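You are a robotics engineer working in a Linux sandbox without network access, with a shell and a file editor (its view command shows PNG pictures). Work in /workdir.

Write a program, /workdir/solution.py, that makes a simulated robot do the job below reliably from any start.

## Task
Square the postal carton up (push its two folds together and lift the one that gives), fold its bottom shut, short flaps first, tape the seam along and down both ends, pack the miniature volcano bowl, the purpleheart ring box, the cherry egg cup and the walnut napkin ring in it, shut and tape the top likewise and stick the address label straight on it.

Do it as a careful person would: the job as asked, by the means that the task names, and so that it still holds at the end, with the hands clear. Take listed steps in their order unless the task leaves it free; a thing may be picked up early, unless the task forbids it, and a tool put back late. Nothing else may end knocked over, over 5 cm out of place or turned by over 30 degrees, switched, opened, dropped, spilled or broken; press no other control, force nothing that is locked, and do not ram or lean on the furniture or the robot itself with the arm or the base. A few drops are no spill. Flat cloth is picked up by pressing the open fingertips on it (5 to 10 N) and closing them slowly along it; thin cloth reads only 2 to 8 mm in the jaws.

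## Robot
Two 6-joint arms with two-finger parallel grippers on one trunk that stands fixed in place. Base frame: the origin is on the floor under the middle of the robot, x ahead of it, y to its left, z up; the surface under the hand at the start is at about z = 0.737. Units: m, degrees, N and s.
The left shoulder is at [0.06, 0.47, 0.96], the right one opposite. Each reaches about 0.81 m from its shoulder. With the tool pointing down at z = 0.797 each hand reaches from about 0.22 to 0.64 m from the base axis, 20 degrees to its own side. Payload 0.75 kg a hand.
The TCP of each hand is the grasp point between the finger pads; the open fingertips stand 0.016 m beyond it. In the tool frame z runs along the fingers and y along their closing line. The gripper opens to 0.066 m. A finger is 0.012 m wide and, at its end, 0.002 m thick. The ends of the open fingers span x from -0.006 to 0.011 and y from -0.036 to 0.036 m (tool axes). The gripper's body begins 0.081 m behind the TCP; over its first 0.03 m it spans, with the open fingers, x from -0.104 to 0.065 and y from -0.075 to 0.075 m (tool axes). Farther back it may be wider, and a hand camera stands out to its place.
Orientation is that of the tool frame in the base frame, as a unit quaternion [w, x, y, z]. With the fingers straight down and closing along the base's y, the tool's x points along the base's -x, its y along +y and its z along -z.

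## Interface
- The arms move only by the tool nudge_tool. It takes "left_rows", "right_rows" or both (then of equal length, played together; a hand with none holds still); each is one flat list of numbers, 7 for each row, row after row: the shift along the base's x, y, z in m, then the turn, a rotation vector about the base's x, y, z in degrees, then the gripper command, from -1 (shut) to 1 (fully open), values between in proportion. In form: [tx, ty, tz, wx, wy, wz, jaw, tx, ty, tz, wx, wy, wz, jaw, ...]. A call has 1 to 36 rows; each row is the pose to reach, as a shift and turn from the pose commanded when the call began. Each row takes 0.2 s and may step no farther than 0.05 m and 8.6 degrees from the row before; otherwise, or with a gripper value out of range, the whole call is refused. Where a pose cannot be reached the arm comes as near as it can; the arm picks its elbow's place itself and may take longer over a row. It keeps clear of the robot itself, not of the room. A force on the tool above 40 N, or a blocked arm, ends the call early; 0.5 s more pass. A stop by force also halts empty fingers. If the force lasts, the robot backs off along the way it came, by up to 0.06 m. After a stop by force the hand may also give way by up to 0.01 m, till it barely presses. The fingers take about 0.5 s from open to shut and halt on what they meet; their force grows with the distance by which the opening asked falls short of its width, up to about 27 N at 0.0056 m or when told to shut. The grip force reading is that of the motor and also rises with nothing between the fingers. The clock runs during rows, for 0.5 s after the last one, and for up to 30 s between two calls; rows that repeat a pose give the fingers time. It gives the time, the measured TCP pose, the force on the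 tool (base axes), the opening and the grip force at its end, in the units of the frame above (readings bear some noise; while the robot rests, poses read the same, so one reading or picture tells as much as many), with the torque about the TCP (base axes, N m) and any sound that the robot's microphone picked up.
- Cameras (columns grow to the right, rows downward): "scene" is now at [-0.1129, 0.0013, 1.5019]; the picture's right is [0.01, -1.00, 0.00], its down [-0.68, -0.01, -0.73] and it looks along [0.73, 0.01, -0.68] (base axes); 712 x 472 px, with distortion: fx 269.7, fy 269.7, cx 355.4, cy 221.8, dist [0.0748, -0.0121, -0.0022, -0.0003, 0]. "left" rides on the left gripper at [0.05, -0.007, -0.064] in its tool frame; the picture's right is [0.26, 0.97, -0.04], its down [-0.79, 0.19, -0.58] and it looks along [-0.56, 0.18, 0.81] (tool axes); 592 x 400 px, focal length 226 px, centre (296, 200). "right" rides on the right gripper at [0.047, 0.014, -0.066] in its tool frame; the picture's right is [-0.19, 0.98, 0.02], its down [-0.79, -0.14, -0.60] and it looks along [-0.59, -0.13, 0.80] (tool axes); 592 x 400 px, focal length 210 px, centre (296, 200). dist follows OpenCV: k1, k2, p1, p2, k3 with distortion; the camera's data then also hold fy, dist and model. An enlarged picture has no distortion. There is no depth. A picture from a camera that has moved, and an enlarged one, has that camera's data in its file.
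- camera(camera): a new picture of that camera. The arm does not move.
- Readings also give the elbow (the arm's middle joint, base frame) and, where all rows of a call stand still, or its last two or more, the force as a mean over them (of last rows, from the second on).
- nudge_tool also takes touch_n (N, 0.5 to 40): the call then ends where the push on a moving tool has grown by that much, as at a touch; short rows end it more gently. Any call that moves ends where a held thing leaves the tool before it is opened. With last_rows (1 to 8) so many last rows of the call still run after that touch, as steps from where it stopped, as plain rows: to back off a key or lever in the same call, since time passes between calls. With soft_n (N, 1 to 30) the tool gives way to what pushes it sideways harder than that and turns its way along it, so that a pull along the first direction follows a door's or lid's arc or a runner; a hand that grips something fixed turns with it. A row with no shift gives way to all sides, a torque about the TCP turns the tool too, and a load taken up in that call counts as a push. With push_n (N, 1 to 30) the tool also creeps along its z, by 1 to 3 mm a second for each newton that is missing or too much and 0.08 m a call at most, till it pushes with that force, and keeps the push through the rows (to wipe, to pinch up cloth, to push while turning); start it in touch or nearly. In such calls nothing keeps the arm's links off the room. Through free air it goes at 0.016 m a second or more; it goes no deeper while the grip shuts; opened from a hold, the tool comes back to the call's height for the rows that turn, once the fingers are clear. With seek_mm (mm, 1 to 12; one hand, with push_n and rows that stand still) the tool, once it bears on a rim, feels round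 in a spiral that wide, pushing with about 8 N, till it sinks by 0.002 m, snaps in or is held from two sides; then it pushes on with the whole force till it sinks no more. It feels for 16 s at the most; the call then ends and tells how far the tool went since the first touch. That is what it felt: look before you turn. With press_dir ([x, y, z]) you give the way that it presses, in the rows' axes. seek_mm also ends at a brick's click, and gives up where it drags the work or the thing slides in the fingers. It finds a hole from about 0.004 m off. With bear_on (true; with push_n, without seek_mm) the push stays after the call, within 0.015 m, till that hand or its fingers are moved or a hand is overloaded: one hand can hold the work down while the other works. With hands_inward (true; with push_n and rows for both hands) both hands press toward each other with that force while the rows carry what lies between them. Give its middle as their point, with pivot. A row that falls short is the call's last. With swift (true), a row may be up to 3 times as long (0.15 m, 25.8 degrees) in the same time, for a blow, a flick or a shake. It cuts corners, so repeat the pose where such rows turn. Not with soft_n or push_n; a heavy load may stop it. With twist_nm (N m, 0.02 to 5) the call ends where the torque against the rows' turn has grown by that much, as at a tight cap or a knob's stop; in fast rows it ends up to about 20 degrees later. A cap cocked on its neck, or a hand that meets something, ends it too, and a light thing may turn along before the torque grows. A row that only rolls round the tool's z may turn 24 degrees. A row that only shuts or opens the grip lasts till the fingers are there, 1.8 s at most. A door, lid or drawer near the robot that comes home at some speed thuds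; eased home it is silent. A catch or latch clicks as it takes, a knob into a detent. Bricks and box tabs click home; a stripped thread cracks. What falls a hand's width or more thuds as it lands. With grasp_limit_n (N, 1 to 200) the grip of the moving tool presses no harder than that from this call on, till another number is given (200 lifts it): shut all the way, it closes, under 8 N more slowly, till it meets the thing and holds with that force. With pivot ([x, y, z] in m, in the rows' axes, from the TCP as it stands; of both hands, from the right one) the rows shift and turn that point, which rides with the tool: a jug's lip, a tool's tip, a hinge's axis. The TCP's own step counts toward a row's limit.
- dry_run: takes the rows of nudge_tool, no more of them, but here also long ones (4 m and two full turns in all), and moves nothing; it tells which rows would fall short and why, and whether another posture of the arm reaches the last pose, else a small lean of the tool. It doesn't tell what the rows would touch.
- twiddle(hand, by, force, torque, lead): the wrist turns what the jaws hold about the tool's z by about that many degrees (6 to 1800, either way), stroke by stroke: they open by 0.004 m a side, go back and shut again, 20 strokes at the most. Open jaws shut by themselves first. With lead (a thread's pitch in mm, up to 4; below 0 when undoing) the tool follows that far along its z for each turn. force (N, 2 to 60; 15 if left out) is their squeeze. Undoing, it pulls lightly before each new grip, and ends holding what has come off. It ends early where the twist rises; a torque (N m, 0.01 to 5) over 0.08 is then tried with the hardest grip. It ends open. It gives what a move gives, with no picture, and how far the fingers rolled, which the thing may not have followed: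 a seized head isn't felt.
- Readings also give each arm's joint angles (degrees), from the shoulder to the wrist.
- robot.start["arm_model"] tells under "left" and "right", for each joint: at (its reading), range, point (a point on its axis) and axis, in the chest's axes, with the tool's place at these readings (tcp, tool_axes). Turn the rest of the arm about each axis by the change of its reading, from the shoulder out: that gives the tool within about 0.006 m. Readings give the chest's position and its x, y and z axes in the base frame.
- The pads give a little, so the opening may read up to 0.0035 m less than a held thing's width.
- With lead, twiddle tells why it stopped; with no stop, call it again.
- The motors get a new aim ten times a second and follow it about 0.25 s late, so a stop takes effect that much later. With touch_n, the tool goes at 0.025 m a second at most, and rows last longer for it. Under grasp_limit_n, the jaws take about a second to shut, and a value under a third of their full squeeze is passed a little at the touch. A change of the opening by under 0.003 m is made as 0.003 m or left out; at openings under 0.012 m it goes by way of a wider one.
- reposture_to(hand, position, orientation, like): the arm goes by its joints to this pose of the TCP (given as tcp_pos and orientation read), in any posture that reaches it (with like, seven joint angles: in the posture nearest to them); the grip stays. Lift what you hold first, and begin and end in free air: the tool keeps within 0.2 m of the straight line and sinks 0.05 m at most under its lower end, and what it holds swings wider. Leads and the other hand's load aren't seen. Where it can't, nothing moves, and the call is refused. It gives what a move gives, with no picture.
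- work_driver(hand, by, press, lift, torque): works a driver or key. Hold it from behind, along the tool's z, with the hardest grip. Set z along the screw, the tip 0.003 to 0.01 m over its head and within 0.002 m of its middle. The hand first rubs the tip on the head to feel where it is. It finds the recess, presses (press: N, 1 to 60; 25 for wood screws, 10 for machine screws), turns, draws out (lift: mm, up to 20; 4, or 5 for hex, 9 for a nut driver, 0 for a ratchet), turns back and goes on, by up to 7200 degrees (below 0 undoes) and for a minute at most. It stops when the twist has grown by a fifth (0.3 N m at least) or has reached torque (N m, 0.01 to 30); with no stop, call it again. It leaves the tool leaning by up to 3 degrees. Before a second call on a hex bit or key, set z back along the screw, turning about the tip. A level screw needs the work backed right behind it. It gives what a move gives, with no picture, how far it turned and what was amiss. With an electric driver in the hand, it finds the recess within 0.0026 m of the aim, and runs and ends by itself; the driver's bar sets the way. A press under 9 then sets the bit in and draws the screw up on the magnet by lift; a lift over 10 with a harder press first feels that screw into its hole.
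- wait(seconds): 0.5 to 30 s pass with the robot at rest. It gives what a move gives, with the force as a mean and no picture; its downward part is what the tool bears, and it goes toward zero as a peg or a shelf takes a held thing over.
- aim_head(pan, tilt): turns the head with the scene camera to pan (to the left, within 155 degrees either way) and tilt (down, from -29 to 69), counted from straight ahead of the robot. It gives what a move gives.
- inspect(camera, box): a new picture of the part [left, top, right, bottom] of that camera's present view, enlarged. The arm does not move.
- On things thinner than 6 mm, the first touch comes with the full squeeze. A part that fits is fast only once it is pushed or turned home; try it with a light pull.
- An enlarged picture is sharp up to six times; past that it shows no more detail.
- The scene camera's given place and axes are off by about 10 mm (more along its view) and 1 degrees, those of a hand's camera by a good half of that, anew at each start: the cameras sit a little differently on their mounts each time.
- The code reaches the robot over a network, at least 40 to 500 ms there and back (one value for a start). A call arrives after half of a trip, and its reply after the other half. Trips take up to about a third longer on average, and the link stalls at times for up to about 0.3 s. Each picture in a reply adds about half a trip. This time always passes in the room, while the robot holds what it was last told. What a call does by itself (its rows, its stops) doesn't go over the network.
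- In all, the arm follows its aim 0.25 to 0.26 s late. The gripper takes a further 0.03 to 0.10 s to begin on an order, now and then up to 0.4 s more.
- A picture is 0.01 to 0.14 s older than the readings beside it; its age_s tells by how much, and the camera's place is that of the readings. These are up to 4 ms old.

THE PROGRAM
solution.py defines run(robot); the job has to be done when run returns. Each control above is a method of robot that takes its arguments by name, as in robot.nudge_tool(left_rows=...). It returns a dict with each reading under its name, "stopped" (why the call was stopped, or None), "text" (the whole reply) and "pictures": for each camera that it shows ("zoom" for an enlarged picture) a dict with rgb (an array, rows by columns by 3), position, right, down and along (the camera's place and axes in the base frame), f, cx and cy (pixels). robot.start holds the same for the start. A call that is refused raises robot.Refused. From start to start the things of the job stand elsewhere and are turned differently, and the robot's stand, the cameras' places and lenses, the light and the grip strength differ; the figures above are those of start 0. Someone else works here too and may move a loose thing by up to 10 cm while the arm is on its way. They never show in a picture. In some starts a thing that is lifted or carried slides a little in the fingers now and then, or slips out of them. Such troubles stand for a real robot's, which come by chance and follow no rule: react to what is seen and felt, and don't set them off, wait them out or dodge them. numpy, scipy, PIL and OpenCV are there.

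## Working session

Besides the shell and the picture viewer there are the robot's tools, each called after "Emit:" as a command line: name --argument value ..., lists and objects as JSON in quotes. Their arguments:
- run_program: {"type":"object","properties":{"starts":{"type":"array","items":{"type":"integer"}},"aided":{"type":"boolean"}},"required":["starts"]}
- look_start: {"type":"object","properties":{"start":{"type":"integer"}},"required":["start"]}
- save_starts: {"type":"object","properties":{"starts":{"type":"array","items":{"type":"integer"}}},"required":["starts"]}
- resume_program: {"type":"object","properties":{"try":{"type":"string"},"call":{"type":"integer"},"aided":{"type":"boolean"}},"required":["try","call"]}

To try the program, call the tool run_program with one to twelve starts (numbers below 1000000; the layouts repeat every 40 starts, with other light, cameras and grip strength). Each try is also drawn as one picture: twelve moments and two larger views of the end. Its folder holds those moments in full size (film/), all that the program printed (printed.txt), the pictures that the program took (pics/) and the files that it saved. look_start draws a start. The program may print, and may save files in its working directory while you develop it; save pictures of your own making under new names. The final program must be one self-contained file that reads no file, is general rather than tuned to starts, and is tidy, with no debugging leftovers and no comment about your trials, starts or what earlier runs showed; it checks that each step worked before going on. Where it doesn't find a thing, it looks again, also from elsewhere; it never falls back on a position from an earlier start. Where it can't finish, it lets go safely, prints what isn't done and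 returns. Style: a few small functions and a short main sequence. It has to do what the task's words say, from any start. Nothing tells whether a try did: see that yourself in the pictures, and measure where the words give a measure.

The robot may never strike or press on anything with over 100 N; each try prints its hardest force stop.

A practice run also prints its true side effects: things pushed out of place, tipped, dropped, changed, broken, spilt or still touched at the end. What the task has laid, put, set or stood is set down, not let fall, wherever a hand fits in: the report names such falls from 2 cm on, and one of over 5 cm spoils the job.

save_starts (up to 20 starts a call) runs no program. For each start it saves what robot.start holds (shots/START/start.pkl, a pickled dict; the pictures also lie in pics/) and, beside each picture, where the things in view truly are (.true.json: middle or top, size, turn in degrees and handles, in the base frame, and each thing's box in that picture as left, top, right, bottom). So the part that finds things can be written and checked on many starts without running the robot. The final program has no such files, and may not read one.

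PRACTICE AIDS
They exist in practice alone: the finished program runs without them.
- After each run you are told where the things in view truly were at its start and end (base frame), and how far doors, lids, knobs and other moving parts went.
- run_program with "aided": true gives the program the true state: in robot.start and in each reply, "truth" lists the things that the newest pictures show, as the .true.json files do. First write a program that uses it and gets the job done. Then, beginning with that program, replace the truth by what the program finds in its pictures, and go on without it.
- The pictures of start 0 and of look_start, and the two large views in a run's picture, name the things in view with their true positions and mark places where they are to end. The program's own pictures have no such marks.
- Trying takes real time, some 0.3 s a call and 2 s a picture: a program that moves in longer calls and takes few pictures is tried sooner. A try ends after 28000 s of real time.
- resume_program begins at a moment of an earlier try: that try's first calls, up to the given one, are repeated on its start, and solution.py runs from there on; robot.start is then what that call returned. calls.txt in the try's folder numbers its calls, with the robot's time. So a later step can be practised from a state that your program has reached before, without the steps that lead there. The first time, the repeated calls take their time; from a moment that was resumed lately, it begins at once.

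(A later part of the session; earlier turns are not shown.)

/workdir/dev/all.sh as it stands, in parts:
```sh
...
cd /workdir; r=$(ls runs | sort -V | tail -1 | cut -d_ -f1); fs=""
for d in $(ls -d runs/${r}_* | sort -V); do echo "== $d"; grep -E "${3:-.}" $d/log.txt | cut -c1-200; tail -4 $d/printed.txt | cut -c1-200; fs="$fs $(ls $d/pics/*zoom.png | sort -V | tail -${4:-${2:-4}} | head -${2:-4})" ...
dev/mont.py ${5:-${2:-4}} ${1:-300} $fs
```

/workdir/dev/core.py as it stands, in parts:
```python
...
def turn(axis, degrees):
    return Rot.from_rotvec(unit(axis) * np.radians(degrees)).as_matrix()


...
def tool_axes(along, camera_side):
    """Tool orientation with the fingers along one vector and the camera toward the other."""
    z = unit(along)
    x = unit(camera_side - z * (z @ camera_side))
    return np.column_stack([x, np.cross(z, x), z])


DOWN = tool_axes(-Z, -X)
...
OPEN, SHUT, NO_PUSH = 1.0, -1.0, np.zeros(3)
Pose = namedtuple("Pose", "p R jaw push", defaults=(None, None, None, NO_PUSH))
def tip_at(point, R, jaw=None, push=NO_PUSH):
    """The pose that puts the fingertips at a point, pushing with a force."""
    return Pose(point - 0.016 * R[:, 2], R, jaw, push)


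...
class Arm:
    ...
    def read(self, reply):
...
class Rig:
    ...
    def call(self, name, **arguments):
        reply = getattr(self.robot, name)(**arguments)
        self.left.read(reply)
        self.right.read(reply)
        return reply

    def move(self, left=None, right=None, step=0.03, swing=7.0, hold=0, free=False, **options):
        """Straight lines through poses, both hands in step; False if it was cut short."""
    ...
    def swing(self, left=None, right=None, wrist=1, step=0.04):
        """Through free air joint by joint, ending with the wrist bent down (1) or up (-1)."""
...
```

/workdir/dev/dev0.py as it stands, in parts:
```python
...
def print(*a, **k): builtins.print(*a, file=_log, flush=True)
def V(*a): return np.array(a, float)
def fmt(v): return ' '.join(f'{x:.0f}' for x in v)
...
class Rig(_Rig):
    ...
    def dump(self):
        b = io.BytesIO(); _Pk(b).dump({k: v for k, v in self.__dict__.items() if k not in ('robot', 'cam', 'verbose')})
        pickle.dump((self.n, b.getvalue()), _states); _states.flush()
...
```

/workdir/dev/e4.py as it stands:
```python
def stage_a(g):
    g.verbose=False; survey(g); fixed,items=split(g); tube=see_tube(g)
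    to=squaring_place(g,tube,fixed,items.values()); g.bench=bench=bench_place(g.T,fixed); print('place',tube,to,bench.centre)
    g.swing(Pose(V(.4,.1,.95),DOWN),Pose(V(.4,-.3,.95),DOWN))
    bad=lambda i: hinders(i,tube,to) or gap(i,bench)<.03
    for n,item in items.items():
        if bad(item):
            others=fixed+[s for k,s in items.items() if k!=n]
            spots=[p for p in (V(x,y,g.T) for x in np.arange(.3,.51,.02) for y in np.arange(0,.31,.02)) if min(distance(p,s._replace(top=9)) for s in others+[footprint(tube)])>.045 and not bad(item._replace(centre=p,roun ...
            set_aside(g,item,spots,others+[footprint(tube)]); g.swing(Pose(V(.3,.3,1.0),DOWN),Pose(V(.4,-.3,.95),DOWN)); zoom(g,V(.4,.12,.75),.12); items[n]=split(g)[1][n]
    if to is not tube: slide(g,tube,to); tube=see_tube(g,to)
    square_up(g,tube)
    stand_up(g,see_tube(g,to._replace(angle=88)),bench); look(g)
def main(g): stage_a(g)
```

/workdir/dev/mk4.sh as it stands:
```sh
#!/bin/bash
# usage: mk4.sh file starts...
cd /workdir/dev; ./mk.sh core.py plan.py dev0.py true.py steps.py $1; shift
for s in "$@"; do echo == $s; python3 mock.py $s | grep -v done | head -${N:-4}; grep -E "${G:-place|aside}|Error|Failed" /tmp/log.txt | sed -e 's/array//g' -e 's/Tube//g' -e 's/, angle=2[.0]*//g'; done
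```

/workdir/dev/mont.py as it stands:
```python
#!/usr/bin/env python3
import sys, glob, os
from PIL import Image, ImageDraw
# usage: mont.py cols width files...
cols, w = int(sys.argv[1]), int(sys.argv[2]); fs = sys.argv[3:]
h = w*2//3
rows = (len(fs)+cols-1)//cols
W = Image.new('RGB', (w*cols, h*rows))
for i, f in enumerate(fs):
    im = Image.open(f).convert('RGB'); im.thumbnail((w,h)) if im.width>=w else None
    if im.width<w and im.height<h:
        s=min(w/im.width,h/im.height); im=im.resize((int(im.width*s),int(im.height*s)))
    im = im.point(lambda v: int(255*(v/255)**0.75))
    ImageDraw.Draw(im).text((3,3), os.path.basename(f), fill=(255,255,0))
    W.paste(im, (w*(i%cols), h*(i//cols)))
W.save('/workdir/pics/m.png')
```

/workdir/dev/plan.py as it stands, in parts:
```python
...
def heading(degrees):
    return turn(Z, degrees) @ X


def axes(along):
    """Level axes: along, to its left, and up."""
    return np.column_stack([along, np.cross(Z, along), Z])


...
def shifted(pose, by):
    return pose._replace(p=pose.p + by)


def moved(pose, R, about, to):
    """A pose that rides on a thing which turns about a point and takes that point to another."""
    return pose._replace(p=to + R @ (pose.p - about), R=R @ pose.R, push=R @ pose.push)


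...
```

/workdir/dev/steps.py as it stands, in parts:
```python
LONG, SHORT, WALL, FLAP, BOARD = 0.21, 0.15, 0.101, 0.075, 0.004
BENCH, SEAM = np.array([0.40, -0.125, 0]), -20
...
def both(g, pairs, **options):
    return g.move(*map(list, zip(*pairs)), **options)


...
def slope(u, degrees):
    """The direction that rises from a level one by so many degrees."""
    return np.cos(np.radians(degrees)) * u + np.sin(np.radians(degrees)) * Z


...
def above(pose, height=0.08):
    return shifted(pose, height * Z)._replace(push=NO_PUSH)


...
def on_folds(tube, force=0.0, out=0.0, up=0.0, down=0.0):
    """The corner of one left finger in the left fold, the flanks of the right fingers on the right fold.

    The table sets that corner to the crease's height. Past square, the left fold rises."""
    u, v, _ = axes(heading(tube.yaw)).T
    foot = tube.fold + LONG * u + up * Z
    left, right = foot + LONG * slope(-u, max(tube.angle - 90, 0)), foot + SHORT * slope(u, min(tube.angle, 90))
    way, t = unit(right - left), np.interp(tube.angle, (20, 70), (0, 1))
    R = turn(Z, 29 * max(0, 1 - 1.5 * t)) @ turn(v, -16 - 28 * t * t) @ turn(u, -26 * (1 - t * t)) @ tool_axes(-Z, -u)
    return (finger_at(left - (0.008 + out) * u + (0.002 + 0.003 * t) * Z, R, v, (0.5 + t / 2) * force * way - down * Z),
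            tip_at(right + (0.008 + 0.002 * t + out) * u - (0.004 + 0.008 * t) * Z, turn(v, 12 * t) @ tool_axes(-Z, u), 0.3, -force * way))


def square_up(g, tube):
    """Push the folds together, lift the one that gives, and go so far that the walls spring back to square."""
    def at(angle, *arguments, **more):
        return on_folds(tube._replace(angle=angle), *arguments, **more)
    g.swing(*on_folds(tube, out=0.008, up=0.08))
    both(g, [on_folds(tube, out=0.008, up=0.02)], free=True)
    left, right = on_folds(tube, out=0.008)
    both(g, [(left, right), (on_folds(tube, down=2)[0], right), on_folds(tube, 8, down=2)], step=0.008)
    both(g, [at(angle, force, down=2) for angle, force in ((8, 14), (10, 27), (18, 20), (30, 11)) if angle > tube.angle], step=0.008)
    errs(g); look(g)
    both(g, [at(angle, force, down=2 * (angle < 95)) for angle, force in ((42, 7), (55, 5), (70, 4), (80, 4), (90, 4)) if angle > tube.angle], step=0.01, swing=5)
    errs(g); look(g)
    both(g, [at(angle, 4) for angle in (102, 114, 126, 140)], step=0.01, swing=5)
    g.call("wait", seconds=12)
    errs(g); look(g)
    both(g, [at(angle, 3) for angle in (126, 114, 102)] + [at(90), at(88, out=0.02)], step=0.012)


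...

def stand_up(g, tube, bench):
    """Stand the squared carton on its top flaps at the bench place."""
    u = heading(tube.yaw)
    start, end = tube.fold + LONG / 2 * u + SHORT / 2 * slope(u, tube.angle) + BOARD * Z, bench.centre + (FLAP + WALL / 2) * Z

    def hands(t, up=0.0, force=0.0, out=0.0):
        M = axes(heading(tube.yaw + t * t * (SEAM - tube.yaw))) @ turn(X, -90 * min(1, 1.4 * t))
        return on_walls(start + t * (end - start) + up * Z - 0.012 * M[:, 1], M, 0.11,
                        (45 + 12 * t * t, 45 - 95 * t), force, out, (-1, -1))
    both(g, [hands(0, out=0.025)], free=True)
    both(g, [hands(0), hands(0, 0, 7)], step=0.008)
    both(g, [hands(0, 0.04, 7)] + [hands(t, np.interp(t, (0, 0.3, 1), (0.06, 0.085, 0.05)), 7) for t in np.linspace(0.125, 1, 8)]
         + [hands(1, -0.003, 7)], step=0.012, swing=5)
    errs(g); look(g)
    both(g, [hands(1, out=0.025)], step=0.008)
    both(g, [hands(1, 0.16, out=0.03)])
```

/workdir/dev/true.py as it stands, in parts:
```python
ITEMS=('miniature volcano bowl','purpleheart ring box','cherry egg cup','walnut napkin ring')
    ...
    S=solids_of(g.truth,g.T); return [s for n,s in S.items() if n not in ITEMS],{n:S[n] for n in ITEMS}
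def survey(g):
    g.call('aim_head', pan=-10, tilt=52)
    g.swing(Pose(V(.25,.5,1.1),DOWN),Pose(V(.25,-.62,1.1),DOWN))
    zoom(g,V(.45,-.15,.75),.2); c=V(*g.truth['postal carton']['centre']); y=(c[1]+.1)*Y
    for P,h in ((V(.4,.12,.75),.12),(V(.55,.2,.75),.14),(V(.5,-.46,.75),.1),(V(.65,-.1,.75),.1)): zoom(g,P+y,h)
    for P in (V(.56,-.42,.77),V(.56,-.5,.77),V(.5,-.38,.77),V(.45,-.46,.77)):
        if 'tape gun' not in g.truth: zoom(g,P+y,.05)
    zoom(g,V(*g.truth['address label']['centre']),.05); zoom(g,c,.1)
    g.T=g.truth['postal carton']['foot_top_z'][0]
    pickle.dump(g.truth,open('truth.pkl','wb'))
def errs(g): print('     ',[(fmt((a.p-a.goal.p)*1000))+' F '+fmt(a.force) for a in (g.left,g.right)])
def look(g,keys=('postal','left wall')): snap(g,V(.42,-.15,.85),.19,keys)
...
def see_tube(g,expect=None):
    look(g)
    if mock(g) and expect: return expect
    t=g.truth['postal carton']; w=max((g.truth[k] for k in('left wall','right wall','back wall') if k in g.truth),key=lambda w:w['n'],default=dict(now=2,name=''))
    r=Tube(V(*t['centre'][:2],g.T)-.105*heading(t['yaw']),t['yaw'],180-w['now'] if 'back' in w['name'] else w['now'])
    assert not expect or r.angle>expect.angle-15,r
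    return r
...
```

```bash
cd /workdir/dev
python3 - <<'E'
s=open('true.py').read()
a=s.index('def survey'); b=s.index('def errs')
s=s[:a]+'''def survey(g):
    g.call('aim_head', pan=-10, tilt=52)
    g.swing(Pose(V(.5,.25,1.0),DOWN),Pose(V(.5,-.5,1.0),DOWN))
    g.swing(Pose(V(.3,.3,1.0),DOWN),Pose(V(.3,-.62,1.0),DOWN))
    g.swing(Pose(V(.4,.1,1.0),DOWN),Pose(V(.4,-.3,1.0),DOWN))
    g.T=g.truth['postal carton']['foot_top_z'][0]
    print('missing',[k for k in (*ITEMS,'tape gun','label feeder','address label','screw rack') if k not in g.truth])
    pickle.dump(g.truth,open('truth.pkl','wb'))
'''+s[b:]
open('true.py','w').write(s)
s=open('steps.py').read()
a=s.index('def stand_up')
s=s[:a]+'''def stand_up(g, centre, yaw, to):
    """Take the lying carton by its upper near flap and stand it with that end up, its centre at a point."""
    u, v, _ = axes(heading(yaw)).T
    point = centre - (WALL / 2 + 0.025) * v + (SHORT + BOARD) / 2 * Z
    grip, near = tip_at(point, tool_axes(v, CAM * u), SHUT), tip_at(point - 0.065 * v, tool_axes(slope(v, -25), CAM * u), OPEN)
    way = [moved(grip, turn(Z, t * t * (SEAM - 180 - yaw)) @ turn(u, -90 * min(1, 1.5 * t)), centre, centre + t * (to - centre))
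           for t in np.linspace(0, 1, 10)]
    rise = np.interp(range(10), (0, 2), (0.03, 0.1)) + np.linspace(0, centre[2] - to[2], 10)
    g.swing(right=above(near, 0.07), wrist=WR)
    g.move(right=near, free=True)
    g.move(right=[grip._replace(jaw=OPEN), grip], step=0.015, hold=3)
    errs(g); look(g)
    g.move(right=list(map(above, way, rise)), step=0.02, free=True)
    errs(g); look(g)
    g.move(right=[way[-1], way[-1]._replace(jaw=0)], step=0.01, hold=2)
    g.move(right=above(g.right.goal))
CAM,WR=1,1
'''
a=s.index('    left, right = on_folds(tube, out=0.008)'); b=s.index('    both(g, [at(angle, force, down=2) for')
s=s[:a]+'''    both(g, [on_folds(tube, out=0.008, up=0.004)], step=0.008)
    feel_table(g, g.left), feel_table(g, g.right)
    left, right = on_folds(tube, out=0.008)
    lifts = g.left.goal.p[2] - left.p[2], g.right.p[2] + 0.003 - right.p[2]
    print('lifts', lifts); errs(g)
    both(g, [at(tube.angle, out=0.008), at(tube.angle, 10)], step=0.008)
'''+s[b:]
s=s.replace('''        return on_folds(tube._replace(angle=angle), *arguments, **more)
''','''        return [shifted(pose, lift * Z) for pose, lift in zip(on_folds(tube._replace(angle=angle), *arguments, **more), lifts)]
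''')
s=s.replace("(0.5 + t / 2) * force","(0.3 + 0.7 * t) * force").replace("down=2) for angle, force in ((8","down=1) for angle, force in ((8").replace("down=2 * (angle < 95))","down=1)").replace("126, 140)","126, 138, 150)").replace("(126, 114, 102)","(138, 126, 114, 102)")
s=s.replace('''def square_up''','''def feel_table(g, arm):
    """Lower a hand bit by bit until it bears on something."""
    before = arm.force[2]
    for _ in range(8):
        g.move(**{arm.side: shifted(arm.goal, -0.0025 * Z)})
        print('   feel', arm.side, fmt([(arm.p[2] - arm.goal.p[2]) * 1000]), fmt(arm.force))
        if arm.force[2] > max(before, 0) + 6:
            break


def square_up''')
open('steps.py','w').write(s)
s=open('e4.py').read()
s=s.replace("stand_up(g,see_tube(g,to._replace(angle=88)),bench); look(g)","t=see_tube(g,to._replace(angle=88)); u=heading(t.yaw); g.move(above(g.left.goal,.2),above(g.right.goal,.1)); g.swing(Pose(V(.3,.3,1.0),DOWN)); stand_up(g,t.fold+LONG/2*u+SHORT/2*slope(u,t.angle)+BOARD*Z,t.yaw,bench.centre+(FLAP+WALL/2)*Z); look(g)").replace("    g.swing(Pose(V(.4,.1,.95),DOWN),Pose(V(.4,-.3,.95),DOWN))\n","")
open('e4.py','w').write(s)
E
for c in 1,1 -1,1 1,-1 -1,-1; do sed -i "s/^CAM,WR=.*/CAM,WR=$c/" steps.py; sed -i 's/g.verbose=False; survey/g.verbose=True; survey/' e4.py; echo $c; G=xxx ./mk4.sh e4.py 4; grep ' r tip' /tmp/log.txt | tail -7 | sed 's/.* q//' | paste -sd'|'; done;  sed -i 's/g.verbose=True; survey/g.verbose=False; survey/' e4.py
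```

```text
1,1
== 4
 22 -2 109 12 70 -74| 97 2 130 -68 76 40| 97 14 133 -72 72 54| 88 32 132 -95 89 73| 41 11 85 0 84 61| 41 13 92 0 74 61| 41 11 80 0 89 61
-1,1
== 4
  !! limit 51 right -4 sing 67 41 11 0 85 0 84 -119
 22 -2 109 12 70 -74| 97 2 130 -68 76 -140| 97 14 133 -72 72 -126| 88 32 132 -95 89 -107| 41 11 85 0 84 -119| 41 13 92 0 74 -119| 41 11 80 0 89 -119
1,-1
== 4
  !! limit 46 right 29 sing 3 97 2 0 130 112 -76 -140
  !! limit 50 right -5 sing 67 41 11 0 85 0 84 61
 22 -2 109 12 70 -74| 97 2 130 112 -76 -140| 97 14 133 108 -72 -126| 88 32 132 85 -89 -107| 41 11 85 0 84 61| 41 13 92 0 74 61| 41 11 80 0 89 61
-1,-1
== 4
  !! limit 46 right 29 sing 2 97 2 0 130 112 -76 40
  !! limit 51 right -5 sing 67 41 11 0 85 -180 -84 61
  !! limit 54 right -5 sing 74 41 13 0 92 180 -74 61
  !! limit 55 right -5 sing 79 41 11 0 80 -180 -89 61
 22 -2 109 12 70 -74| 97 2 130 112 -76 40| 97 14 133 108 -72 54| 88 32 132 85 -89 73| 41 11 85 -180 -84 61| 41 13 92 180 -74 61| 41 11 80 -180 -89 61
```

```bash
cd /workdir/dev; sed -i -e '/^CAM,WR=/d' -e 's/CAM \* u/u/g' -e 's/, wrist=WR//' steps.py; G=xxx ./mk4.sh e4.py 1 7; sed -i "s/| cut -c1-200; tail -4/| sed -e 's\/array\/\/g' -e 's\/Tube\/\/g' -e 's\/postal carton\/\/' -e 's\/(the readings.*\/\/' | cut -c1-200; tail -4/" all.sh; cat all.sh
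```

```text
== 1
== 7
#!/bin/bash
# usage: all.sh [width] [count per start] [grep for log] [first index]
cd /workdir; r=$(ls runs | sort -V | tail -1 | cut -d_ -f1); fs=""
for d in $(ls -d runs/${r}_* | sort -V); do echo "== $d"; grep -E "${3:-.}" $d/log.txt | sed -e 's/array//g' -e 's/Tube//g' -e 's/postal carton//' -e 's/(the readings.*//' | cut -c1-200; tail -4 $d/printed.txt | cut -c1-200; fs="$fs $(ls $d/pics/*zoom.png | sort -V | tail -${4:-${2:-4}} | head -${2:-4})"; done
dev/mont.py ${5:-${2:-4}} ${1:-300} $fs
```

Emit:
run_program --starts '[1,7,26]' --aided true

```text
start 1: the program ran to its end; ended at 84 s after 41 calls; force stops 0; side effects: the hand isn't clear of pk ring; picture: runs/051_start1/film.png
truly, at the start (base frame, m): postal carton middle [0.474, -0.067, 0.744], turned -71.0 degrees; miniature volcano bowl middle [0.301, 0.241, 0.752], turned -43.0 degrees; postal carton inside top [0.432, -0.081, 0.821], turned -71.0 degrees; purpleheart ring box middle [0.323, 0.156, 0.764], turned -64.0 degrees; cherry egg cup middle [0.391, 0.23, 0.762], turned -84.0 degrees; walnut napkin ring middle [0.425, 0.111, 0.758], turned -93.0 degrees; address label middle [0.564, 0.174, 0.818], turned -98.0 degrees; postal carton left bottom flap middle [0.384, -0.066, 0.751], turned to 0.0 degrees (shut 90.0, open 0.0); postal carton front bottom flap middle [0.39, -0.096, 0.744], turned to 0.0 degrees (shut 90.0, open 0.0); postal carton left wall middle [0.464, -0.038, 0.751], turned to 2.0 degrees (shut 90.0, open 0.0); postal carton back bottom flap middle [0.44, -0.237, 0.753], turned to 0.0 degrees (shut 90.0, open 0.0); jaw screw middle [0.352, 0.354, 0.776], turned 170.0 degrees; jaw screw middle [0.397, 0.346, 0.776],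 turned 170.0 degrees; postal carton back wall middle [0.523, -0.208, 0.753], turned to 178.0 degrees (shut 90.0, open 0.0); postal carton left top flap middle [0.544, -0.01, 0.751], turned to 0.0 degrees (shut 90.0, open 0.0); red hex key middle [0.541, 0.32, 0.799], turned -100.0 degrees
truly, at the end (base frame, m): postal carton middle [0.404, -0.056, 0.744], turned -78.0 degrees; miniature volcano bowl middle [0.301, 0.241, 0.752], turned -43.0 degrees; postal carton inside top [0.36, -0.065, 0.821], turned -78.0 degrees; purpleheart ring box middle [0.437, 0.183, 0.764], turned -64.0 degrees; cherry egg cup middle [0.391, 0.23, 0.762], turned -84.0 degrees; walnut napkin ring middle [0.425, 0.111, 0.758], turned -93.0 degrees; address label middle [0.564, 0.174, 0.818], turned -98.0 degrees; postal carton left wall middle [0.397, -0.026, 0.751], turned to 2.0 degrees (shut 90.0, open 0.0); postal carton left bottom flap middle [0.314, -0.044, 0.751], turned to 0.0 degrees (shut 90.0, open 0.0); postal carton back wall middle [0.435, -0.202, 0.753], turned to 178.0 degrees (shut 90.0, open 0.0); postal carton front bottom flap middle [0.317, -0.074, 0.744], turned to 0.0 degrees (shut 90.0, open 0.0); postal carton left top flap middle [0.481, -0.009, 0.751], turned to 0.0 degrees (shut 90.0, open 0.0); postal carton back bottom flap middle [0.348, -0.221, 0.753], turned to 0.1 degrees (shut 90.0, open 0.0); postal carton back top flap middle [0.521, -0.184, 0.753], turned to 0.1 degrees (shut 90.0, open 0.0); postal carton right bottom flap middle [0.358, -0.249, 0.747], turned to -0.0 degrees (shut 90.0, open 0.0); postal carton front top flap middle [0.491, -0.037, 0.744], turned to 0.0 degrees (shut 90.0, open 0.0)
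truly, parts that move: postal carton left bottom flap turns from 90 (shut) to 0 (open) degrees: 0 at the start, 0 to 0 on the way, 0 at the end; postal carton front bottom flap turns from 90 (shut) to 0 (open) degrees: 0 at the start, 0 to 0 on the way, 0 at the end; postal carton left wall turns from 90 (shut) to 0 (open) degrees: 2 at the start, 2 to 2 on the way, 2 at the end; postal carton back bottom flap turns from 90 (shut) to 0 (open) degrees: 0 at the start, 0 to 0.1 on the way, 0.1 at the end; postal carton back wall turns from 90 (shut) to 0 (open) degrees: 178 at the start, 178 to 178 on the way, 178 at the end; postal carton left top flap turns from 90 (shut) to 0 (open) degrees: 0 at the start, 0 to 0 on the way, 0 at the end; postal carton right bottom flap turns from 90 (shut) to 0 (open) degrees: -0 at the start, -0.1 to -0 on the way, -0 at the end; postal carton front top flap turns from 90 (shut) to 0 (open) degrees: 0 at the start, 0 to 0 on the way, 0 at the end

start 7: the program ran to its end; ended at 108 s after 45 calls; force stops 0; side effects: the hand isn't clear of pk cup; picture: runs/051_start7/film.png
truly, at the start (base frame, m): postal carton middle [0.473, -0.124, 0.737], turned -75.0 degrees; miniature volcano bowl middle [0.461, 0.034, 0.746], turned -83.0 degrees; postal carton inside top [0.43, -0.135, 0.814], turned -75.0 degrees; purpleheart ring box middle [0.295, 0.096, 0.756], turned -143.0 degrees; cherry egg cup middle [0.355, 0.146, 0.755], turned -115.0 degrees; walnut napkin ring middle [0.392, 0.043, 0.751], turned 124.0 degrees; address label middle [0.576, 0.11, 0.81], turned -76.0 degrees; jaw screw middle [0.359, 0.239, 0.769], turned -163.0 degrees; postal carton front bottom flap middle [0.387, -0.146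, 0.737], turned to 0.0 degrees (shut 90.0, open 0.0); postal carton back bottom flap middle [0.426, -0.291, 0.746], turned to 0.0 degrees (shut 90.0, open 0.0); postal carton left bottom flap middle [0.384, -0.116, 0.743], turned to 0.0 degrees (shut 90.0, open 0.0); jaw screw middle [0.403, 0.252, 0.769], turned -163.0 degrees; jaw screw middle [0.446, 0.266, 0.769], turned -163.0 degrees; postal carton back wall middle [0.512, -0.268, 0.746], turned to 178.0 degrees (shut 90.0, open 0.0); postal carton left wall middle [0.466, -0.094, 0.743], turned to 2.0 degrees (shut 90.0, open 0.0); screw rack middle [0.446, 0.266, 0.754], turned -73.0 degrees
truly, at the end (base frame, m): postal carton middle [0.444, -0.127, 0.737], turned -79.0 degrees; miniature volcano bowl middle [0.461, 0.034, 0.746], turned -83.0 degrees; postal carton inside top [0.4, -0.136, 0.814], turned -79.0 degrees; purpleheart ring box middle [0.295, 0.096, 0.756], turned -143.0 degrees; cherry egg cup middle [0.355, 0.146, 0.755], turned -115.0 degrees; walnut napkin ring middle [0.416, 0.12, 0.751], turned 124.0 degrees; address label middle [0.576, 0.11, 0.81], turned -76.0 degrees; postal carton left wall middle [0.438, -0.098, 0.743], turned to 2.0 degrees (shut 90.0, open 0.0); postal carton left bottom flap middle [0.355, -0.114, 0.743], turned to 0.0 degrees (shut 90.0, open 0.0); postal carton back wall middle [0.473, -0.275, 0.746], turned to 178.0 degrees (shut 90.0, open 0.0); postal carton front bottom flap middle [0.357, -0.144, 0.737], turned to 0.0 degrees (shut 90.0, open 0.0); postal carton left top flap middle [0.522, -0.082, 0.743], turned to 0.0 degrees (shut 90.0, open 0.0); postal carton back bottom flap middle [0.386, -0.292, 0.746], turned to 0.1 degrees (shut 90.0, open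 0.0); postal carton back top flap middle [0.56, -0.258, 0.746], turned to 0.0 degrees (shut 90.0, open 0.0); postal carton right bottom flap middle [0.395, -0.32, 0.739], turned to -0.0 degrees (shut 90.0, open 0.0); postal carton front top flap middle [0.531, -0.11, 0.737], turned to 0.1 degrees (shut 90.0, open 0.0)
truly, parts that move: postal carton front bottom flap turns from 90 (shut) to 0 (open) degrees: 0 at the start, 0 to 0 on the way, 0 at the end; postal carton back bottom flap turns from 90 (shut) to 0 (open) degrees: 0 at the start, 0 to 0.1 on the way, 0.1 at the end; postal carton left bottom flap turns from 90 (shut) to 0 (open) degrees: 0 at the start, 0 to 0 on the way, 0 at the end; postal carton back wall turns from 90 (shut) to 0 (open) degrees: 178 at the start, 178 to 178 on the way, 178 at the end; postal carton left wall turns from 90 (shut) to 0 (open) degrees: 2 at the start, 2 to 2 on the way, 2 at the end; postal carton right bottom flap turns from 90 (shut) to 0 (open) degrees: -0 at the start, -0 to -0 on the way, -0 at the end; postal carton left top flap turns from 90 (shut) to 0 (open) degrees: 0 at the start, 0 to 0 on the way, 0 at the end; postal carton front top flap turns from 90 (shut) to 0 (open) degrees: 0 at the start, 0 to 0.1 on the way, 0.1 at the end

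start 26: the program ran to its end; ended at 106 s after 52 calls; force stops 0; side effects: pk carton left is still touched; picture: runs/051_start26/film.png
truly, at the start (base frame, m): postal carton middle [0.372, -0.2, 0.743], turned -97.0 degrees; miniature volcano bowl middle [0.455, -0.019, 0.752], turned 62.0 degrees; postal carton inside top [0.328, -0.194, 0.82], turned -97.0 degrees; purpleheart ring box middle [0.402, 0.1, 0.762], turned -109.0 degrees; cherry egg cup middle [0.306, 0.032, 0.762], turned -10.0 degrees; walnut napkin ring middle [0.34, 0.105, 0.757], turned -75.0 degrees; address label middle [0.58, 0.0, 0.816], turned -122.0 degrees; postal carton left wall middle [0.376, -0.17, 0.749], turned to 2.0 degrees (shut 90.0, open 0.0); postal carton left top flap middle [0.46, -0.181, 0.749], turned to 0.0 degrees (shut 90.0, open 0.0); postal carton front top flap middle [0.46, -0.211, 0.743], turned to 0.0 degrees (shut 90.0, open 0.0); jaw screw middle [0.409, 0.218, 0.775], turned 155.0 degrees; postal carton back wall middle [0.353, -0.348, 0.752], turned to 178.0 degrees (shut 90.0, open 0.0); postal carton back top flap middle [0.441, -0.36, 0.752], turned to 0.0 degrees (shut 90.0, open 0.0); postal carton left bottom flap middle [0.292, -0.159, 0.749], turned to 0.0 degrees (shut 90.0, open 0.0); postal carton front bottom flap middle [0.284, -0.188, 0.743], turned to 0.0 degrees (shut 90.0, open 0.0); red hex key middle [0.583, 0.137, 0.798], turned -115.0 degrees
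truly, at the end (base frame, m): postal carton middle [0.384, -0.161, 0.743], turned -91.0 degrees; miniature volcano bowl middle [0.464, 0.017, 0.752], turned 94.0 degrees; postal carton inside top [0.339, -0.16, 0.82], turned -91.0 degrees; purpleheart ring box middle [0.402, 0.1, 0.762], turned -109.0 degrees; cherry egg cup middle [0.301, 0.18, 0.762], turned -10.0 degrees; walnut napkin ring middle [0.34, 0.105, 0.757], turned -75.0 degrees; address label middle [0.58, 0.0, 0.816], turned -122.0 degrees; postal carton left wall middle [0.385, -0.131, 0.749], turned to 2.0 degrees (shut 90.0, open 0.0); postal carton left bottom flap middle [0.3, -0.129, 0.75], turned to -0.7 degrees (shut 90.0, open 0.0); postal carton front bottom flap middle [0.295, -0.159, 0.743], turned to 0.4 degrees (shut 90.0, open 0.0); postal carton left top flap middle [0.469, -0.132, 0.749], turned to 0.1 degrees (shut 90.0, open 0.0); postal carton back wall middle [0.381, -0.311, 0.752], turned to 178.0 degrees (shut 90.0, open 0.0); postal carton front top flap middle [0.473, -0.162, 0.743], turned to 0.2 degrees (shut 90.0, open 0.0); postal carton back bottom flap middle [0.292, -0.309, 0.752], turned to 0.4 degrees (shut 90.0, open 0.0); postal carton back top flap middle [0.47, -0.312, 0.752], turned to -0.1 degrees (shut 90.0, open 0.0); label feeder middle [0.602, -0.014, 0.779], turned -122.0 degrees
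truly, parts that move: postal carton left wall turns from 90 (shut) to 0 (open) degrees: 2 at the start, 2 to 2.1 on the way, 2 at the end; postal carton left top flap turns from 90 (shut) to 0 (open) degrees: 0 at the start, 0 to 0.1 on the way, 0.1 at the end; postal carton front top flap turns from 90 (shut) to 0 (open) degrees: 0 at the start, 0 to 0.2 on the way, 0.2 at the end; postal carton back wall turns from 90 (shut) to 0 (open) degrees: 178 at the start, 177.9 to 178 on the way, 178 at the end; postal carton back top flap turns from 90 (shut) to 0 (open) degrees: 0 at the start, -0.1 to 0 on the way, -0.1 at the end; postal carton left bottom flap turns from 90 (shut) to 0 (open) degrees: 0 at the start, -0.7 to 0 on the way, -0.7 at the end; postal carton front bottom flap turns from 90 (shut) to 0 (open) degrees: 0 at the start, 0 to 0.4 on the way, 0.4 at the end; postal carton back bottom flap turns from 90 (shut) to 0 (open) degrees: 0 at the start, 0 to 0.4 on the way, 0.4 at the end
```

```bash
cd /workdir; dev/all.sh 220 7
```

```text
== runs/051_start1
missing []
  T 6 lw:2  [0.474, -0.067, 0.744] yaw -71.0 tilt 0
place (fold=([0.4398, 0.0323, 0.742 ]), yaw=-71.0, angle=2.0) (fold=([0.3687, 0.06  , 0.742 ]), yaw=-80, angle=2.0) [ 0.4   -0.125  0.742]
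aside [0.323 0.156 0.742] [0.44   0.18   0.7731] 0.7 0.7
  T 21 lw:2  [0.401, -0.053, 0.744] yaw -79.0 tilt 0
   feel left 3 -11 14 17
   feel left 6 -14 17 22
   feel right -1 1 0 2
   feel right 1 2 1 7
   feel right 4 -1 -1 12
lifts (np.float64(-0.0009999999999998899), np.float64(0.0030650754946248693))
      ['-1 3 6 F -14 17 22', '1 -2 4 F -1 -1 12']
  ! 31 ['stopped in row 9 (right hand): the arm was blocked (hand on something outside); the commanded pose is now the measured one']
      ['3 -4 5 F -3 3 1', '-1 1 0 F -2 -0 0']
  T 34 lw:2  [0.403, -0.047, 0.746] yaw -78.0 tilt 1
      ['2 -11 10 F 1 -1 1', '-7 8 1 F -5 -4 1']
  T 36 lw:2  [0.404, -0.056, 0.744] yaw -78.0 tilt 0
      ['-2 -8 3 F -3 6 0', '-5 12 3 F 0 -1 -2']
  T 39 lw:2  [0.404, -0.056, 0.744] yaw -78.0 tilt 0
  T 41 lw:2  [0.404, -0.056, 0.744] yaw -78.0 tilt 0
e 415, in see_tube
    assert not expect or r.angle>expect.angle-15,r
           ^^^^^^^^^^^^^^^^^^^^^^^^^^^^^^^^^^^^^
AssertionError: (fold=([0.3822, 0.0467, 0.742 ]), yaw=-78.0, angle=2.0)
== runs/051_start7
missing []
  T 6  [0.473, -0.124, 0.737] yaw -75.0 tilt 0
place (fold=([ 0.4458, -0.0226,  0.735 ]), yaw=-75.0, angle=2.0) (fold=([ 0.4087, -0.02  ,  0.735 ]), yaw=-80, angle=2.0) [ 0.4   -0.125  0.735]
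aside [0.392 0.043 0.735] [0.42   0.12   0.7619] 0.7 0.7
  T 23 lw:2  [0.442, -0.124, 0.737] yaw -78.0 tilt 0
   feel left -0 -2 3 2
   feel left 2 -4 4 5
   feel left 4 -6 8 8
   feel right -0 -1 0 4
   feel right 2 -2 0 5
   feel right 3 -2 2 7
   feel right 5 -2 1 11
lifts (np.float64(-0.0034999999999998366), np.float64(0.0020650754946248684))
      ['2 0 4 F -6 6 7', '2 3 5 F -2 1 11']
  ! 35 ['stopped in row 9 (right hand): the arm was blocked (hand on something outside); the commanded pose is now the measured one']
      ['1 -1 0 F 4 -4 -1', '-1 0 0 F -1 0 -0']
  T 38 lw:2  [0.441, -0.118, 0.737] yaw -78.0 tilt 0
      ['-0 -6 11 F 2 -1 -1', '-7 9 -1 F -5 -3 -1']
  T 40 lw:2  [0.444, -0.127, 0.737] yaw -79.0 tilt 0
      ['-6 -4 0 F -3 5 0', '-5 14 2 F 1 0 -1']
  T 43 lw:2  [0.444, -0.127, 0.737] yaw -79.0 tilt 0
  T 45 lw:2  [0.444, -0.127, 0.737] yaw -79.0 tilt 0
15, in see_tube
    assert not expect or r.angle>expect.angle-15,r
           ^^^^^^^^^^^^^^^^^^^^^^^^^^^^^^^^^^^^^
AssertionError: (fold=([ 0.424 , -0.0239,  0.735 ]), yaw=-79.0, angle=2.0)
== runs/051_start26
missing ['label feeder']
  T 6 lw:2  [0.372, -0.2, 0.743] yaw -97.0 tilt 0
place (fold=([ 0.3848, -0.0958,  0.741 ]), yaw=-97.0, angle=2.0) (fold=([ 0.38 , -0.08 ,  0.741]), yaw=-90, angle=2.0) [ 0.4   -0.125  0.741]
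aside [ 0.455 -0.019  0.741] [0.4588 0.024  0.7642] -0.4191426183915544 0.7
aside [0.306 0.032 0.741] [0.3    0.18   0.7713] 0.7 0.7
  T 31 lw:2  [0.381, -0.187, 0.743] yaw -92.0 tilt 0
   feel left -0 -8 8 5
   feel left 2 -8 10 7
   feel left 5 -9 12 8
   feel left 7 -8 12 10
   feel right -2 -1 -1 2
   feel right 1 -3 -1 10
lifts (np.float64(-0.005999999999999783), np.float64(0.0025650754946249243))
      ['2 -1 7 F -9 12 10', '-3 -2 1 F -3 -1 10']
      ['5 3 6 F -8 18 9', '4 0 3 F 2 -11 1']
  T 43 lw:2  [0.381, -0.177, 0.764] yaw -90.0 tilt 12
  ! 44 ['stopped in row 13 (right hand): the arm was blocked (hand on something outside); the commanded pose is now the measured one']
      ['-1 -1 2 F -2 2 0', '-1 0 0 F -3 0 -3']
  T 47 lw:2  [0.382, -0.176, 0.743] yaw -91.0 tilt 0
      ['-8 -4 -2 F -6 10 -1', '1 9 5 F -1 -2 -0']
  T 50 lw:2  [0.382, -0.176, 0.743] yaw -91.0 tilt 0
  T 52 lw:2  [0.384, -0.161, 0.743] yaw -91.0 tilt 0
15, in see_tube
    assert not expect or r.angle>expect.angle-15,r
           ^^^^^^^^^^^^^^^^^^^^^^^^^^^^^^^^^^^^^
AssertionError: (fold=([ 0.3858, -0.056 ,  0.741 ]), yaw=-91.0, angle=2.0)
```

View /workdir/pics/m.png

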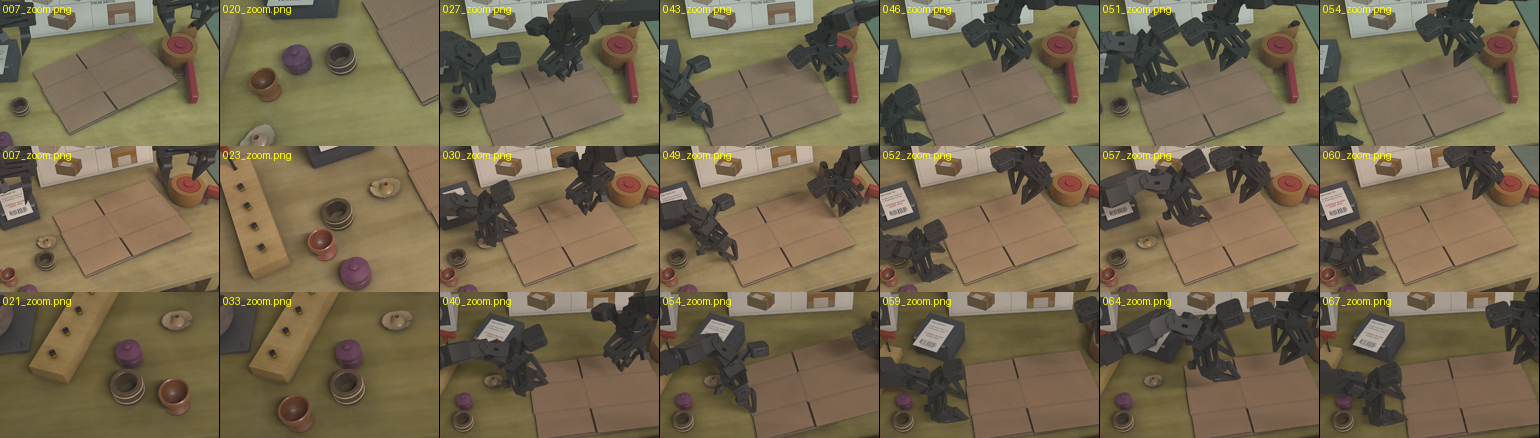

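```bash
cd /workdir/dev
sed -i 's/turn(Z, 29 \* max/turn(Z, 40 * max/' steps.py; cat > e5.py <<'E'
def main(g):
    g.verbose=False; survey(g); T=g.T; K=('left wall',)
    for l,lift in ((25,4),(25,1.5),(25,6.5),(35,2.5),(25,4),(0,2)):
        tube=see_tube(g); u,v,_=axes(heading(tube.yaw)).T; print('trial',l,lift); lifts=(0,0)
        def at(a,F=0,out=0,up=0):
            L=on_folds(tube._replace(angle=a),F,out,up,1)[0]; C=tube.fold+LONG*u+SHORT*slope(u,a)
            R=tip_at(C+(.006+out)*u+(up-.0052+.0025)*Z,turn(v,l)@tool_axes(-Z,u),SHUT,-F*u)
            return shifted(L,lifts[0]*Z),shifted(R,lifts[1]*Z)
        g.swing(*at(2,0,.008,.08)); both(g,[at(2,0,.008,.02)],free=True); both(g,[at(2,0,.008,.005)],step=.008)
        feel_table(g,g.left); feel_table(g,g.right); L,R=at(2,0,.008); lifts=g.left.goal.p[2]-L.p[2],g.right.p[2]+lift/1000-R.p[2]; z0=g.right.p[2]
        both(g,[at(2,0,.008),at(2,8)],step=.008); print('h',fmt([(g.right.p[2]-z0)*1000]))
        for F in (9,12,15,19,23):
            both(g,[at(7,F)],step=.008); print('F',F,fmt([g.right.force@u]),'lw',g.truth['left wall']['now'],'tilt',g.truth['postal carton']['tilt'])
            if g.truth['left wall']['now']>5: break
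        both(g,[at(2,5),at(2,0,.005)],step=.008); both(g,[at(2,0,.008,.08)])
E
G=xxx ./mk4.sh e5.py 10
```

```text
== 10
```

Emit:
run_program --starts '[10,14,23]' --aided true

```text
start 10: the program ran to its end; ended at 126 s after 94 calls; force stops 0; side effects: none; picture: runs/052_start10/film.png
truly, at the start (base frame, m): postal carton middle [0.42, -0.167, 0.749], turned -79.0 degrees; miniature volcano bowl middle [0.344, 0.145, 0.757], turned -107.0 degrees; postal carton inside top [0.376, -0.176, 0.825], turned -79.0 degrees; purpleheart ring box middle [0.396, 0.031, 0.768], turned -119.0 degrees; cherry egg cup middle [0.475, 0.034, 0.768], turned 121.0 degrees; walnut napkin ring middle [0.454, 0.161, 0.763], turned 3.0 degrees; address label middle [0.601, 0.083, 0.822], turned -102.0 degrees; postal carton left bottom flap middle [0.331, -0.154, 0.755], turned to 0.0 degrees (shut 90.0, open 0.0); postal carton front bottom flap middle [0.333, -0.184, 0.749], turned to 0.0 degrees (shut 90.0, open 0.0); postal carton left wall middle [0.414, -0.138, 0.755], turned to 2.0 degrees (shut 90.0, open 0.0); postal carton back bottom flap middle [0.361, -0.331, 0.758], turned to 0.0 degrees (shut 90.0, open 0.0); screw rack middle [0.518, 0.252, 0.765], turned -111.0 degrees; postal carton back wall middle [0.449, -0.314, 0.758], turned to 178.0 degrees (shut 90.0, open 0.0); red hex key middle [0.611, 0.215, 0.804], turned -111.0 degrees; postal carton left top flap middle [0.498, -0.122, 0.755], turned to 0.0 degrees (shut 90.0, open 0.0); postal carton front top flap middle [0.507, -0.15, 0.749], turned to 0.0 degrees (shut 90.0, open 0.0)
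truly, at the end (base frame, m): postal carton middle [0.35, -0.286, 0.749], turned -50.0 degrees; miniature volcano bowl middle [0.344, 0.145, 0.757], turned -107.0 degrees; postal carton inside top [0.316, -0.314, 0.826], turned -50.0 degrees; purpleheart ring box middle [0.396, 0.031, 0.768], turned -119.0 degrees; cherry egg cup middle [0.475, 0.034, 0.768], turned 121.0 degrees; walnut napkin ring middle [0.454, 0.161, 0.763], turned 3.0 degrees; address label middle [0.601, 0.083, 0.822], turned -102.0 degrees; postal carton right wall middle [0.466, -0.424, 0.751], turned to 2.0 degrees (shut 90.0, open 0.0); postal carton back wall middle [0.446, -0.401, 0.758], turned to 178.0 degrees (shut 90.0, open 0.0); red tape gun middle [0.545, -0.509, 0.776], turned 6.0 degrees; postal carton back bottom flap middle [0.378, -0.458, 0.758], turned to 0.3 degrees (shut 90.0, open 0.0); postal carton back top flap middle [0.515, -0.344, 0.758], turned to -0.0 degrees (shut 90.0, open 0.0); postal carton left top flap middle [0.397, -0.208, 0.756], turned to 0.0 degrees (shut 90.0, open 0.0); postal carton front top flap middle [0.419, -0.229, 0.749], turned to 0.0 degrees (shut 90.0, open 0.0); postal carton left wall middle [0.331, -0.262, 0.756], turned to 2.0 degrees (shut 90.0, open 0.0); postal carton front bottom flap middle [0.282, -0.342, 0.749], turned to 0.0 degrees (shut 90.0, open 0.0)
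truly, parts that move: postal carton left bottom flap turns from 90 (shut) to 0 (open) degrees: 0 at the start, 0 to 0 on the way, 0 at the end; postal carton front bottom flap turns from 90 (shut) to 0 (open) degrees: 0 at the start, 0 to 0 on the way, 0 at the end; postal carton left wall turns from 90 (shut) to 0 (open) degrees: 2 at the start, 2 to 5.4 on the way, 2 at the end; postal carton back bottom flap turns from 90 (shut) to 0 (open) degrees: 0 at the start, 0 to 0.3 on the way, 0.3 at the end; postal carton back wall turns from 90 (shut) to 0 (open) degrees: 178 at the start, 174.6 to 178 on the way, 178 at the end; postal carton left top flap turns from 90 (shut) to 0 (open) degrees: 0 at the start, 0 to 0 on the way, 0 at the end; postal carton front top flap turns from 90 (shut) to 0 (open) degrees: 0 at the start, 0 to 0 on the way, 0 at the end; postal carton back top flap turns from 90 (shut) to 0 (open) degrees: 0 at the start, 0 to 0 on the way, -0 at the end

start 14: the program ran to its end; ended at 147 s after 117 calls; force stops 0; side effects: none; picture: runs/052_start14/film.png
truly, at the start (base frame, m): postal carton middle [0.423, -0.08, 0.736], turned -85.0 degrees; miniature volcano bowl middle [0.333, 0.197, 0.744], turned -9.0 degrees; postal carton inside top [0.378, -0.083, 0.813], turned -85.0 degrees; purpleheart ring box middle [0.289, 0.101, 0.754], turned 87.0 degrees; cherry egg cup middle [0.36, 0.09, 0.755], turned -6.0 degrees; walnut napkin ring middle [0.437, 0.192, 0.75], turned -70.0 degrees; address label middle [0.605, 0.156, 0.809], turned -87.0 degrees; red hex key middle [0.534, 0.286, 0.791], turned -107.0 degrees; jaw screw middle [0.394, 0.329, 0.768], turned 163.0 degrees; jaw screw middle [0.438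, 0.315, 0.768], turned 163.0 degrees; jaw screw middle [0.35, 0.343, 0.768], turned 163.0 degrees; jaw screw middle [0.482, 0.302, 0.768], turned 163.0 degrees; screw rack middle [0.438, 0.315, 0.753], turned -107.0 degrees; postal carton left bottom flap middle [0.336, -0.057, 0.742], turned to 0.0 degrees (shut 90.0, open 0.0); postal carton front bottom flap middle [0.334, -0.087, 0.736], turned to 0.0 degrees (shut 90.0, open 0.0); postal carton left wall middle [0.42, -0.05, 0.742], turned to 2.0 degrees (shut 90.0, open 0.0)
truly, at the end (base frame, m): postal carton middle [0.415, -0.105, 0.736], turned -78.0 degrees; miniature volcano bowl middle [0.333, 0.197, 0.744], turned -9.0 degrees; postal carton inside top [0.371, -0.114, 0.813], turned -78.0 degrees; purpleheart ring box middle [0.289, 0.101, 0.754], turned 87.0 degrees; cherry egg cup middle [0.36, 0.09, 0.755], turned -6.0 degrees; walnut napkin ring middle [0.437, 0.192, 0.75], turned -70.0 degrees; address label middle [0.605, 0.156, 0.809], turned -87.0 degrees; red tape gun middle [0.534, -0.437, 0.763], turned 17.0 degrees; postal carton left wall middle [0.409, -0.076, 0.742], turned to 2.0 degrees (shut 90.0, open 0.0); postal carton right wall middle [0.452, -0.282, 0.738], turned to 2.0 degrees (shut 90.0, open 0.0); postal carton left bottom flap middle [0.326, -0.093, 0.742], turned to 0.0 degrees (shut 90.0, open 0.0); postal carton back wall middle [0.445, -0.252, 0.745], turned to 178.0 degrees (shut 90.0, open 0.0); postal carton right bottom flap middle [0.368, -0.299, 0.738], turned to 0.0 degrees (shut 90.0, open 0.0); postal carton right top flap middle [0.535, -0.264, 0.738], turned to 0.0 degrees (shut 90.0, open 0.0); postal carton front bottom flap middle [0.328, -0.123, 0.736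], turned to 0.0 degrees (shut 90.0, open 0.0); postal carton left top flap middle [0.492, -0.059, 0.742], turned to 0.0 degrees (shut 90.0, open 0.0)
truly, parts that move: postal carton left bottom flap turns from 90 (shut) to 0 (open) degrees: 0 at the start, 0 to 0 on the way, 0 at the end; postal carton front bottom flap turns from 90 (shut) to 0 (open) degrees: 0 at the start, 0 to 0 on the way, 0 at the end; postal carton left wall turns from 90 (shut) to 0 (open) degrees: 2 at the start, 2 to 8 on the way, 2 at the end; postal carton back bottom flap turns from 90 (shut) to 0 (open) degrees: 0 at the start, 0 to 0 on the way, 0 at the end; postal carton back wall turns from 90 (shut) to 0 (open) degrees: 178 at the start, 172 to 178 on the way, 178 at the end; postal carton back top flap turns from 90 (shut) to 0 (open) degrees: 0 at the start, 0 to 0 on the way, 0 at the end; postal carton left top flap turns from 90 (shut) to 0 (open) degrees: 0 at the start, 0 to 0 on the way, 0 at the end; postal carton right bottom flap turns from 90 (shut) to 0 (open) degrees: -0 at the start, -0 to -0 on the way, 0 at the end

start 23: the program ran to its end; ended at 132 s after 131 calls; force stops 3, the hardest at 48 N; side effects: none; picture: runs/052_start23/film.png
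truly, at the start (base frame, m): postal carton middle [0.464, -0.086, 0.748], turned -92.0 degrees; miniature volcano bowl middle [0.308, 0.203, 0.757], turned 6.0 degrees; postal carton inside top [0.42, -0.085, 0.825], turned -92.0 degrees; purpleheart ring box middle [0.367, 0.11, 0.767], turned -79.0 degrees; cherry egg cup middle [0.395, 0.184, 0.767], turned 90.0 degrees; walnut napkin ring middle [0.436, 0.104, 0.762], turned -62.0 degrees; address label middle [0.56, 0.132, 0.821], turned -82.0 degrees; jaw screw middle [0.415, 0.323, 0.78], turned 167.0 degrees; jaw screw middle [0.37, 0.333, 0.78], turned 167.0 degrees; red hex key middle [0.557, 0.29, 0.803], turned -103.0 degrees; jaw screw middle [0.459, 0.313, 0.78], turned 167.0 degrees; postal carton front bottom flap middle [0.376, -0.083, 0.748], turned to 0.0 degrees (shut 90.0, open 0.0); postal carton left bottom flap middle [0.381, -0.053, 0.754], turned to 0.0 degrees (shut 90.0, open 0.0); postal carton back bottom flap middle [0.37, -0.233, 0.757], turned to 0.0 degrees (shut 90.0, open 0.0); jaw screw middle [0.504, 0.302, 0.78], turned 167.0 degrees; screw rack middle [0.459, 0.313, 0.765], turned -103.0 degrees
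truly, at the end (base frame, m): postal carton middle [0.458, 0.013, 0.748], turned -94.0 degrees; miniature volcano bowl middle [0.308, 0.203, 0.757], turned 6.0 degrees; postal carton inside top [0.414, 0.017, 0.825], turned -94.0 degrees; purpleheart ring box middle [0.369, 0.148, 0.767], turned -87.0 degrees; cherry egg cup middle [0.395, 0.184, 0.767], turned 90.0 degrees; walnut napkin ring middle [0.434, 0.148, 0.762], turned -63.0 degrees; address label middle [0.57, 0.168, 0.821], turned -95.0 degrees; postal carton left wall middle [0.461, 0.043, 0.754], turned to 2.0 degrees (shut 90.0, open 0.0); postal carton left bottom flap middle [0.376, 0.05, 0.754], turned to 0.0 degrees (shut 90.0, open 0.0); postal carton right wall middle [0.445, -0.167, 0.75], turned to 2.0 degrees (shut 90.0, open 0.0); postal carton left top flap middle [0.545, 0.037, 0.754], turned to 0.4 degrees (shut 90.0, open 0.0); postal carton front bottom flap middle [0.37, 0.02, 0.748], turned to -0.0 degrees (shut 90.0, open 0.0); postal carton right top flap middle [0.53, -0.173, 0.75], turned to -0.0 degrees (shut 90.0, open 0.0); postal carton front top flap middle [0.547, 0.007, 0.748], turned to -0.0 degrees (shut 90.0, open 0.0); postal carton back wall middle [0.447, -0.136, 0.757], turned to 178.0 degrees (shut 90.0, open 0.0); red tape gun middle [0.531, -0.439, 0.775], turned 2.0 degrees
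truly, parts that move: postal carton front bottom flap turns from 90 (shut) to 0 (open) degrees: 0 at the start, 0 to 0 on the way, -0 at the end; postal carton left bottom flap turns from 90 (shut) to 0 (open) degrees: 0 at the start, 0 to 0 on the way, 0 at the end; postal carton back bottom flap turns from 90 (shut) to 0 (open) degrees: 0 at the start, 0 to 0 on the way, 0 at the end; postal carton back wall turns from 90 (shut) to 0 (open) degrees: 178 at the start, 178 to 178 on the way, 178 at the end; postal carton back top flap turns from 90 (shut) to 0 (open) degrees: 0 at the start, 0 to 0.1 on the way, 0.1 at the end; postal carton left wall turns from 90 (shut) to 0 (open) degrees: 2 at the start, 2 to 2 on the way, 2 at the end; postal carton right bottom flap turns from 90 (shut) to 0 (open) degrees: -0 at the start, -0 to -0 on the way, -0 at the end; postal carton left top flap turns from 90 (shut) to 0 (open) degrees: 0 at the start, 0 to 0.4 on the way, 0.4 at the end
```

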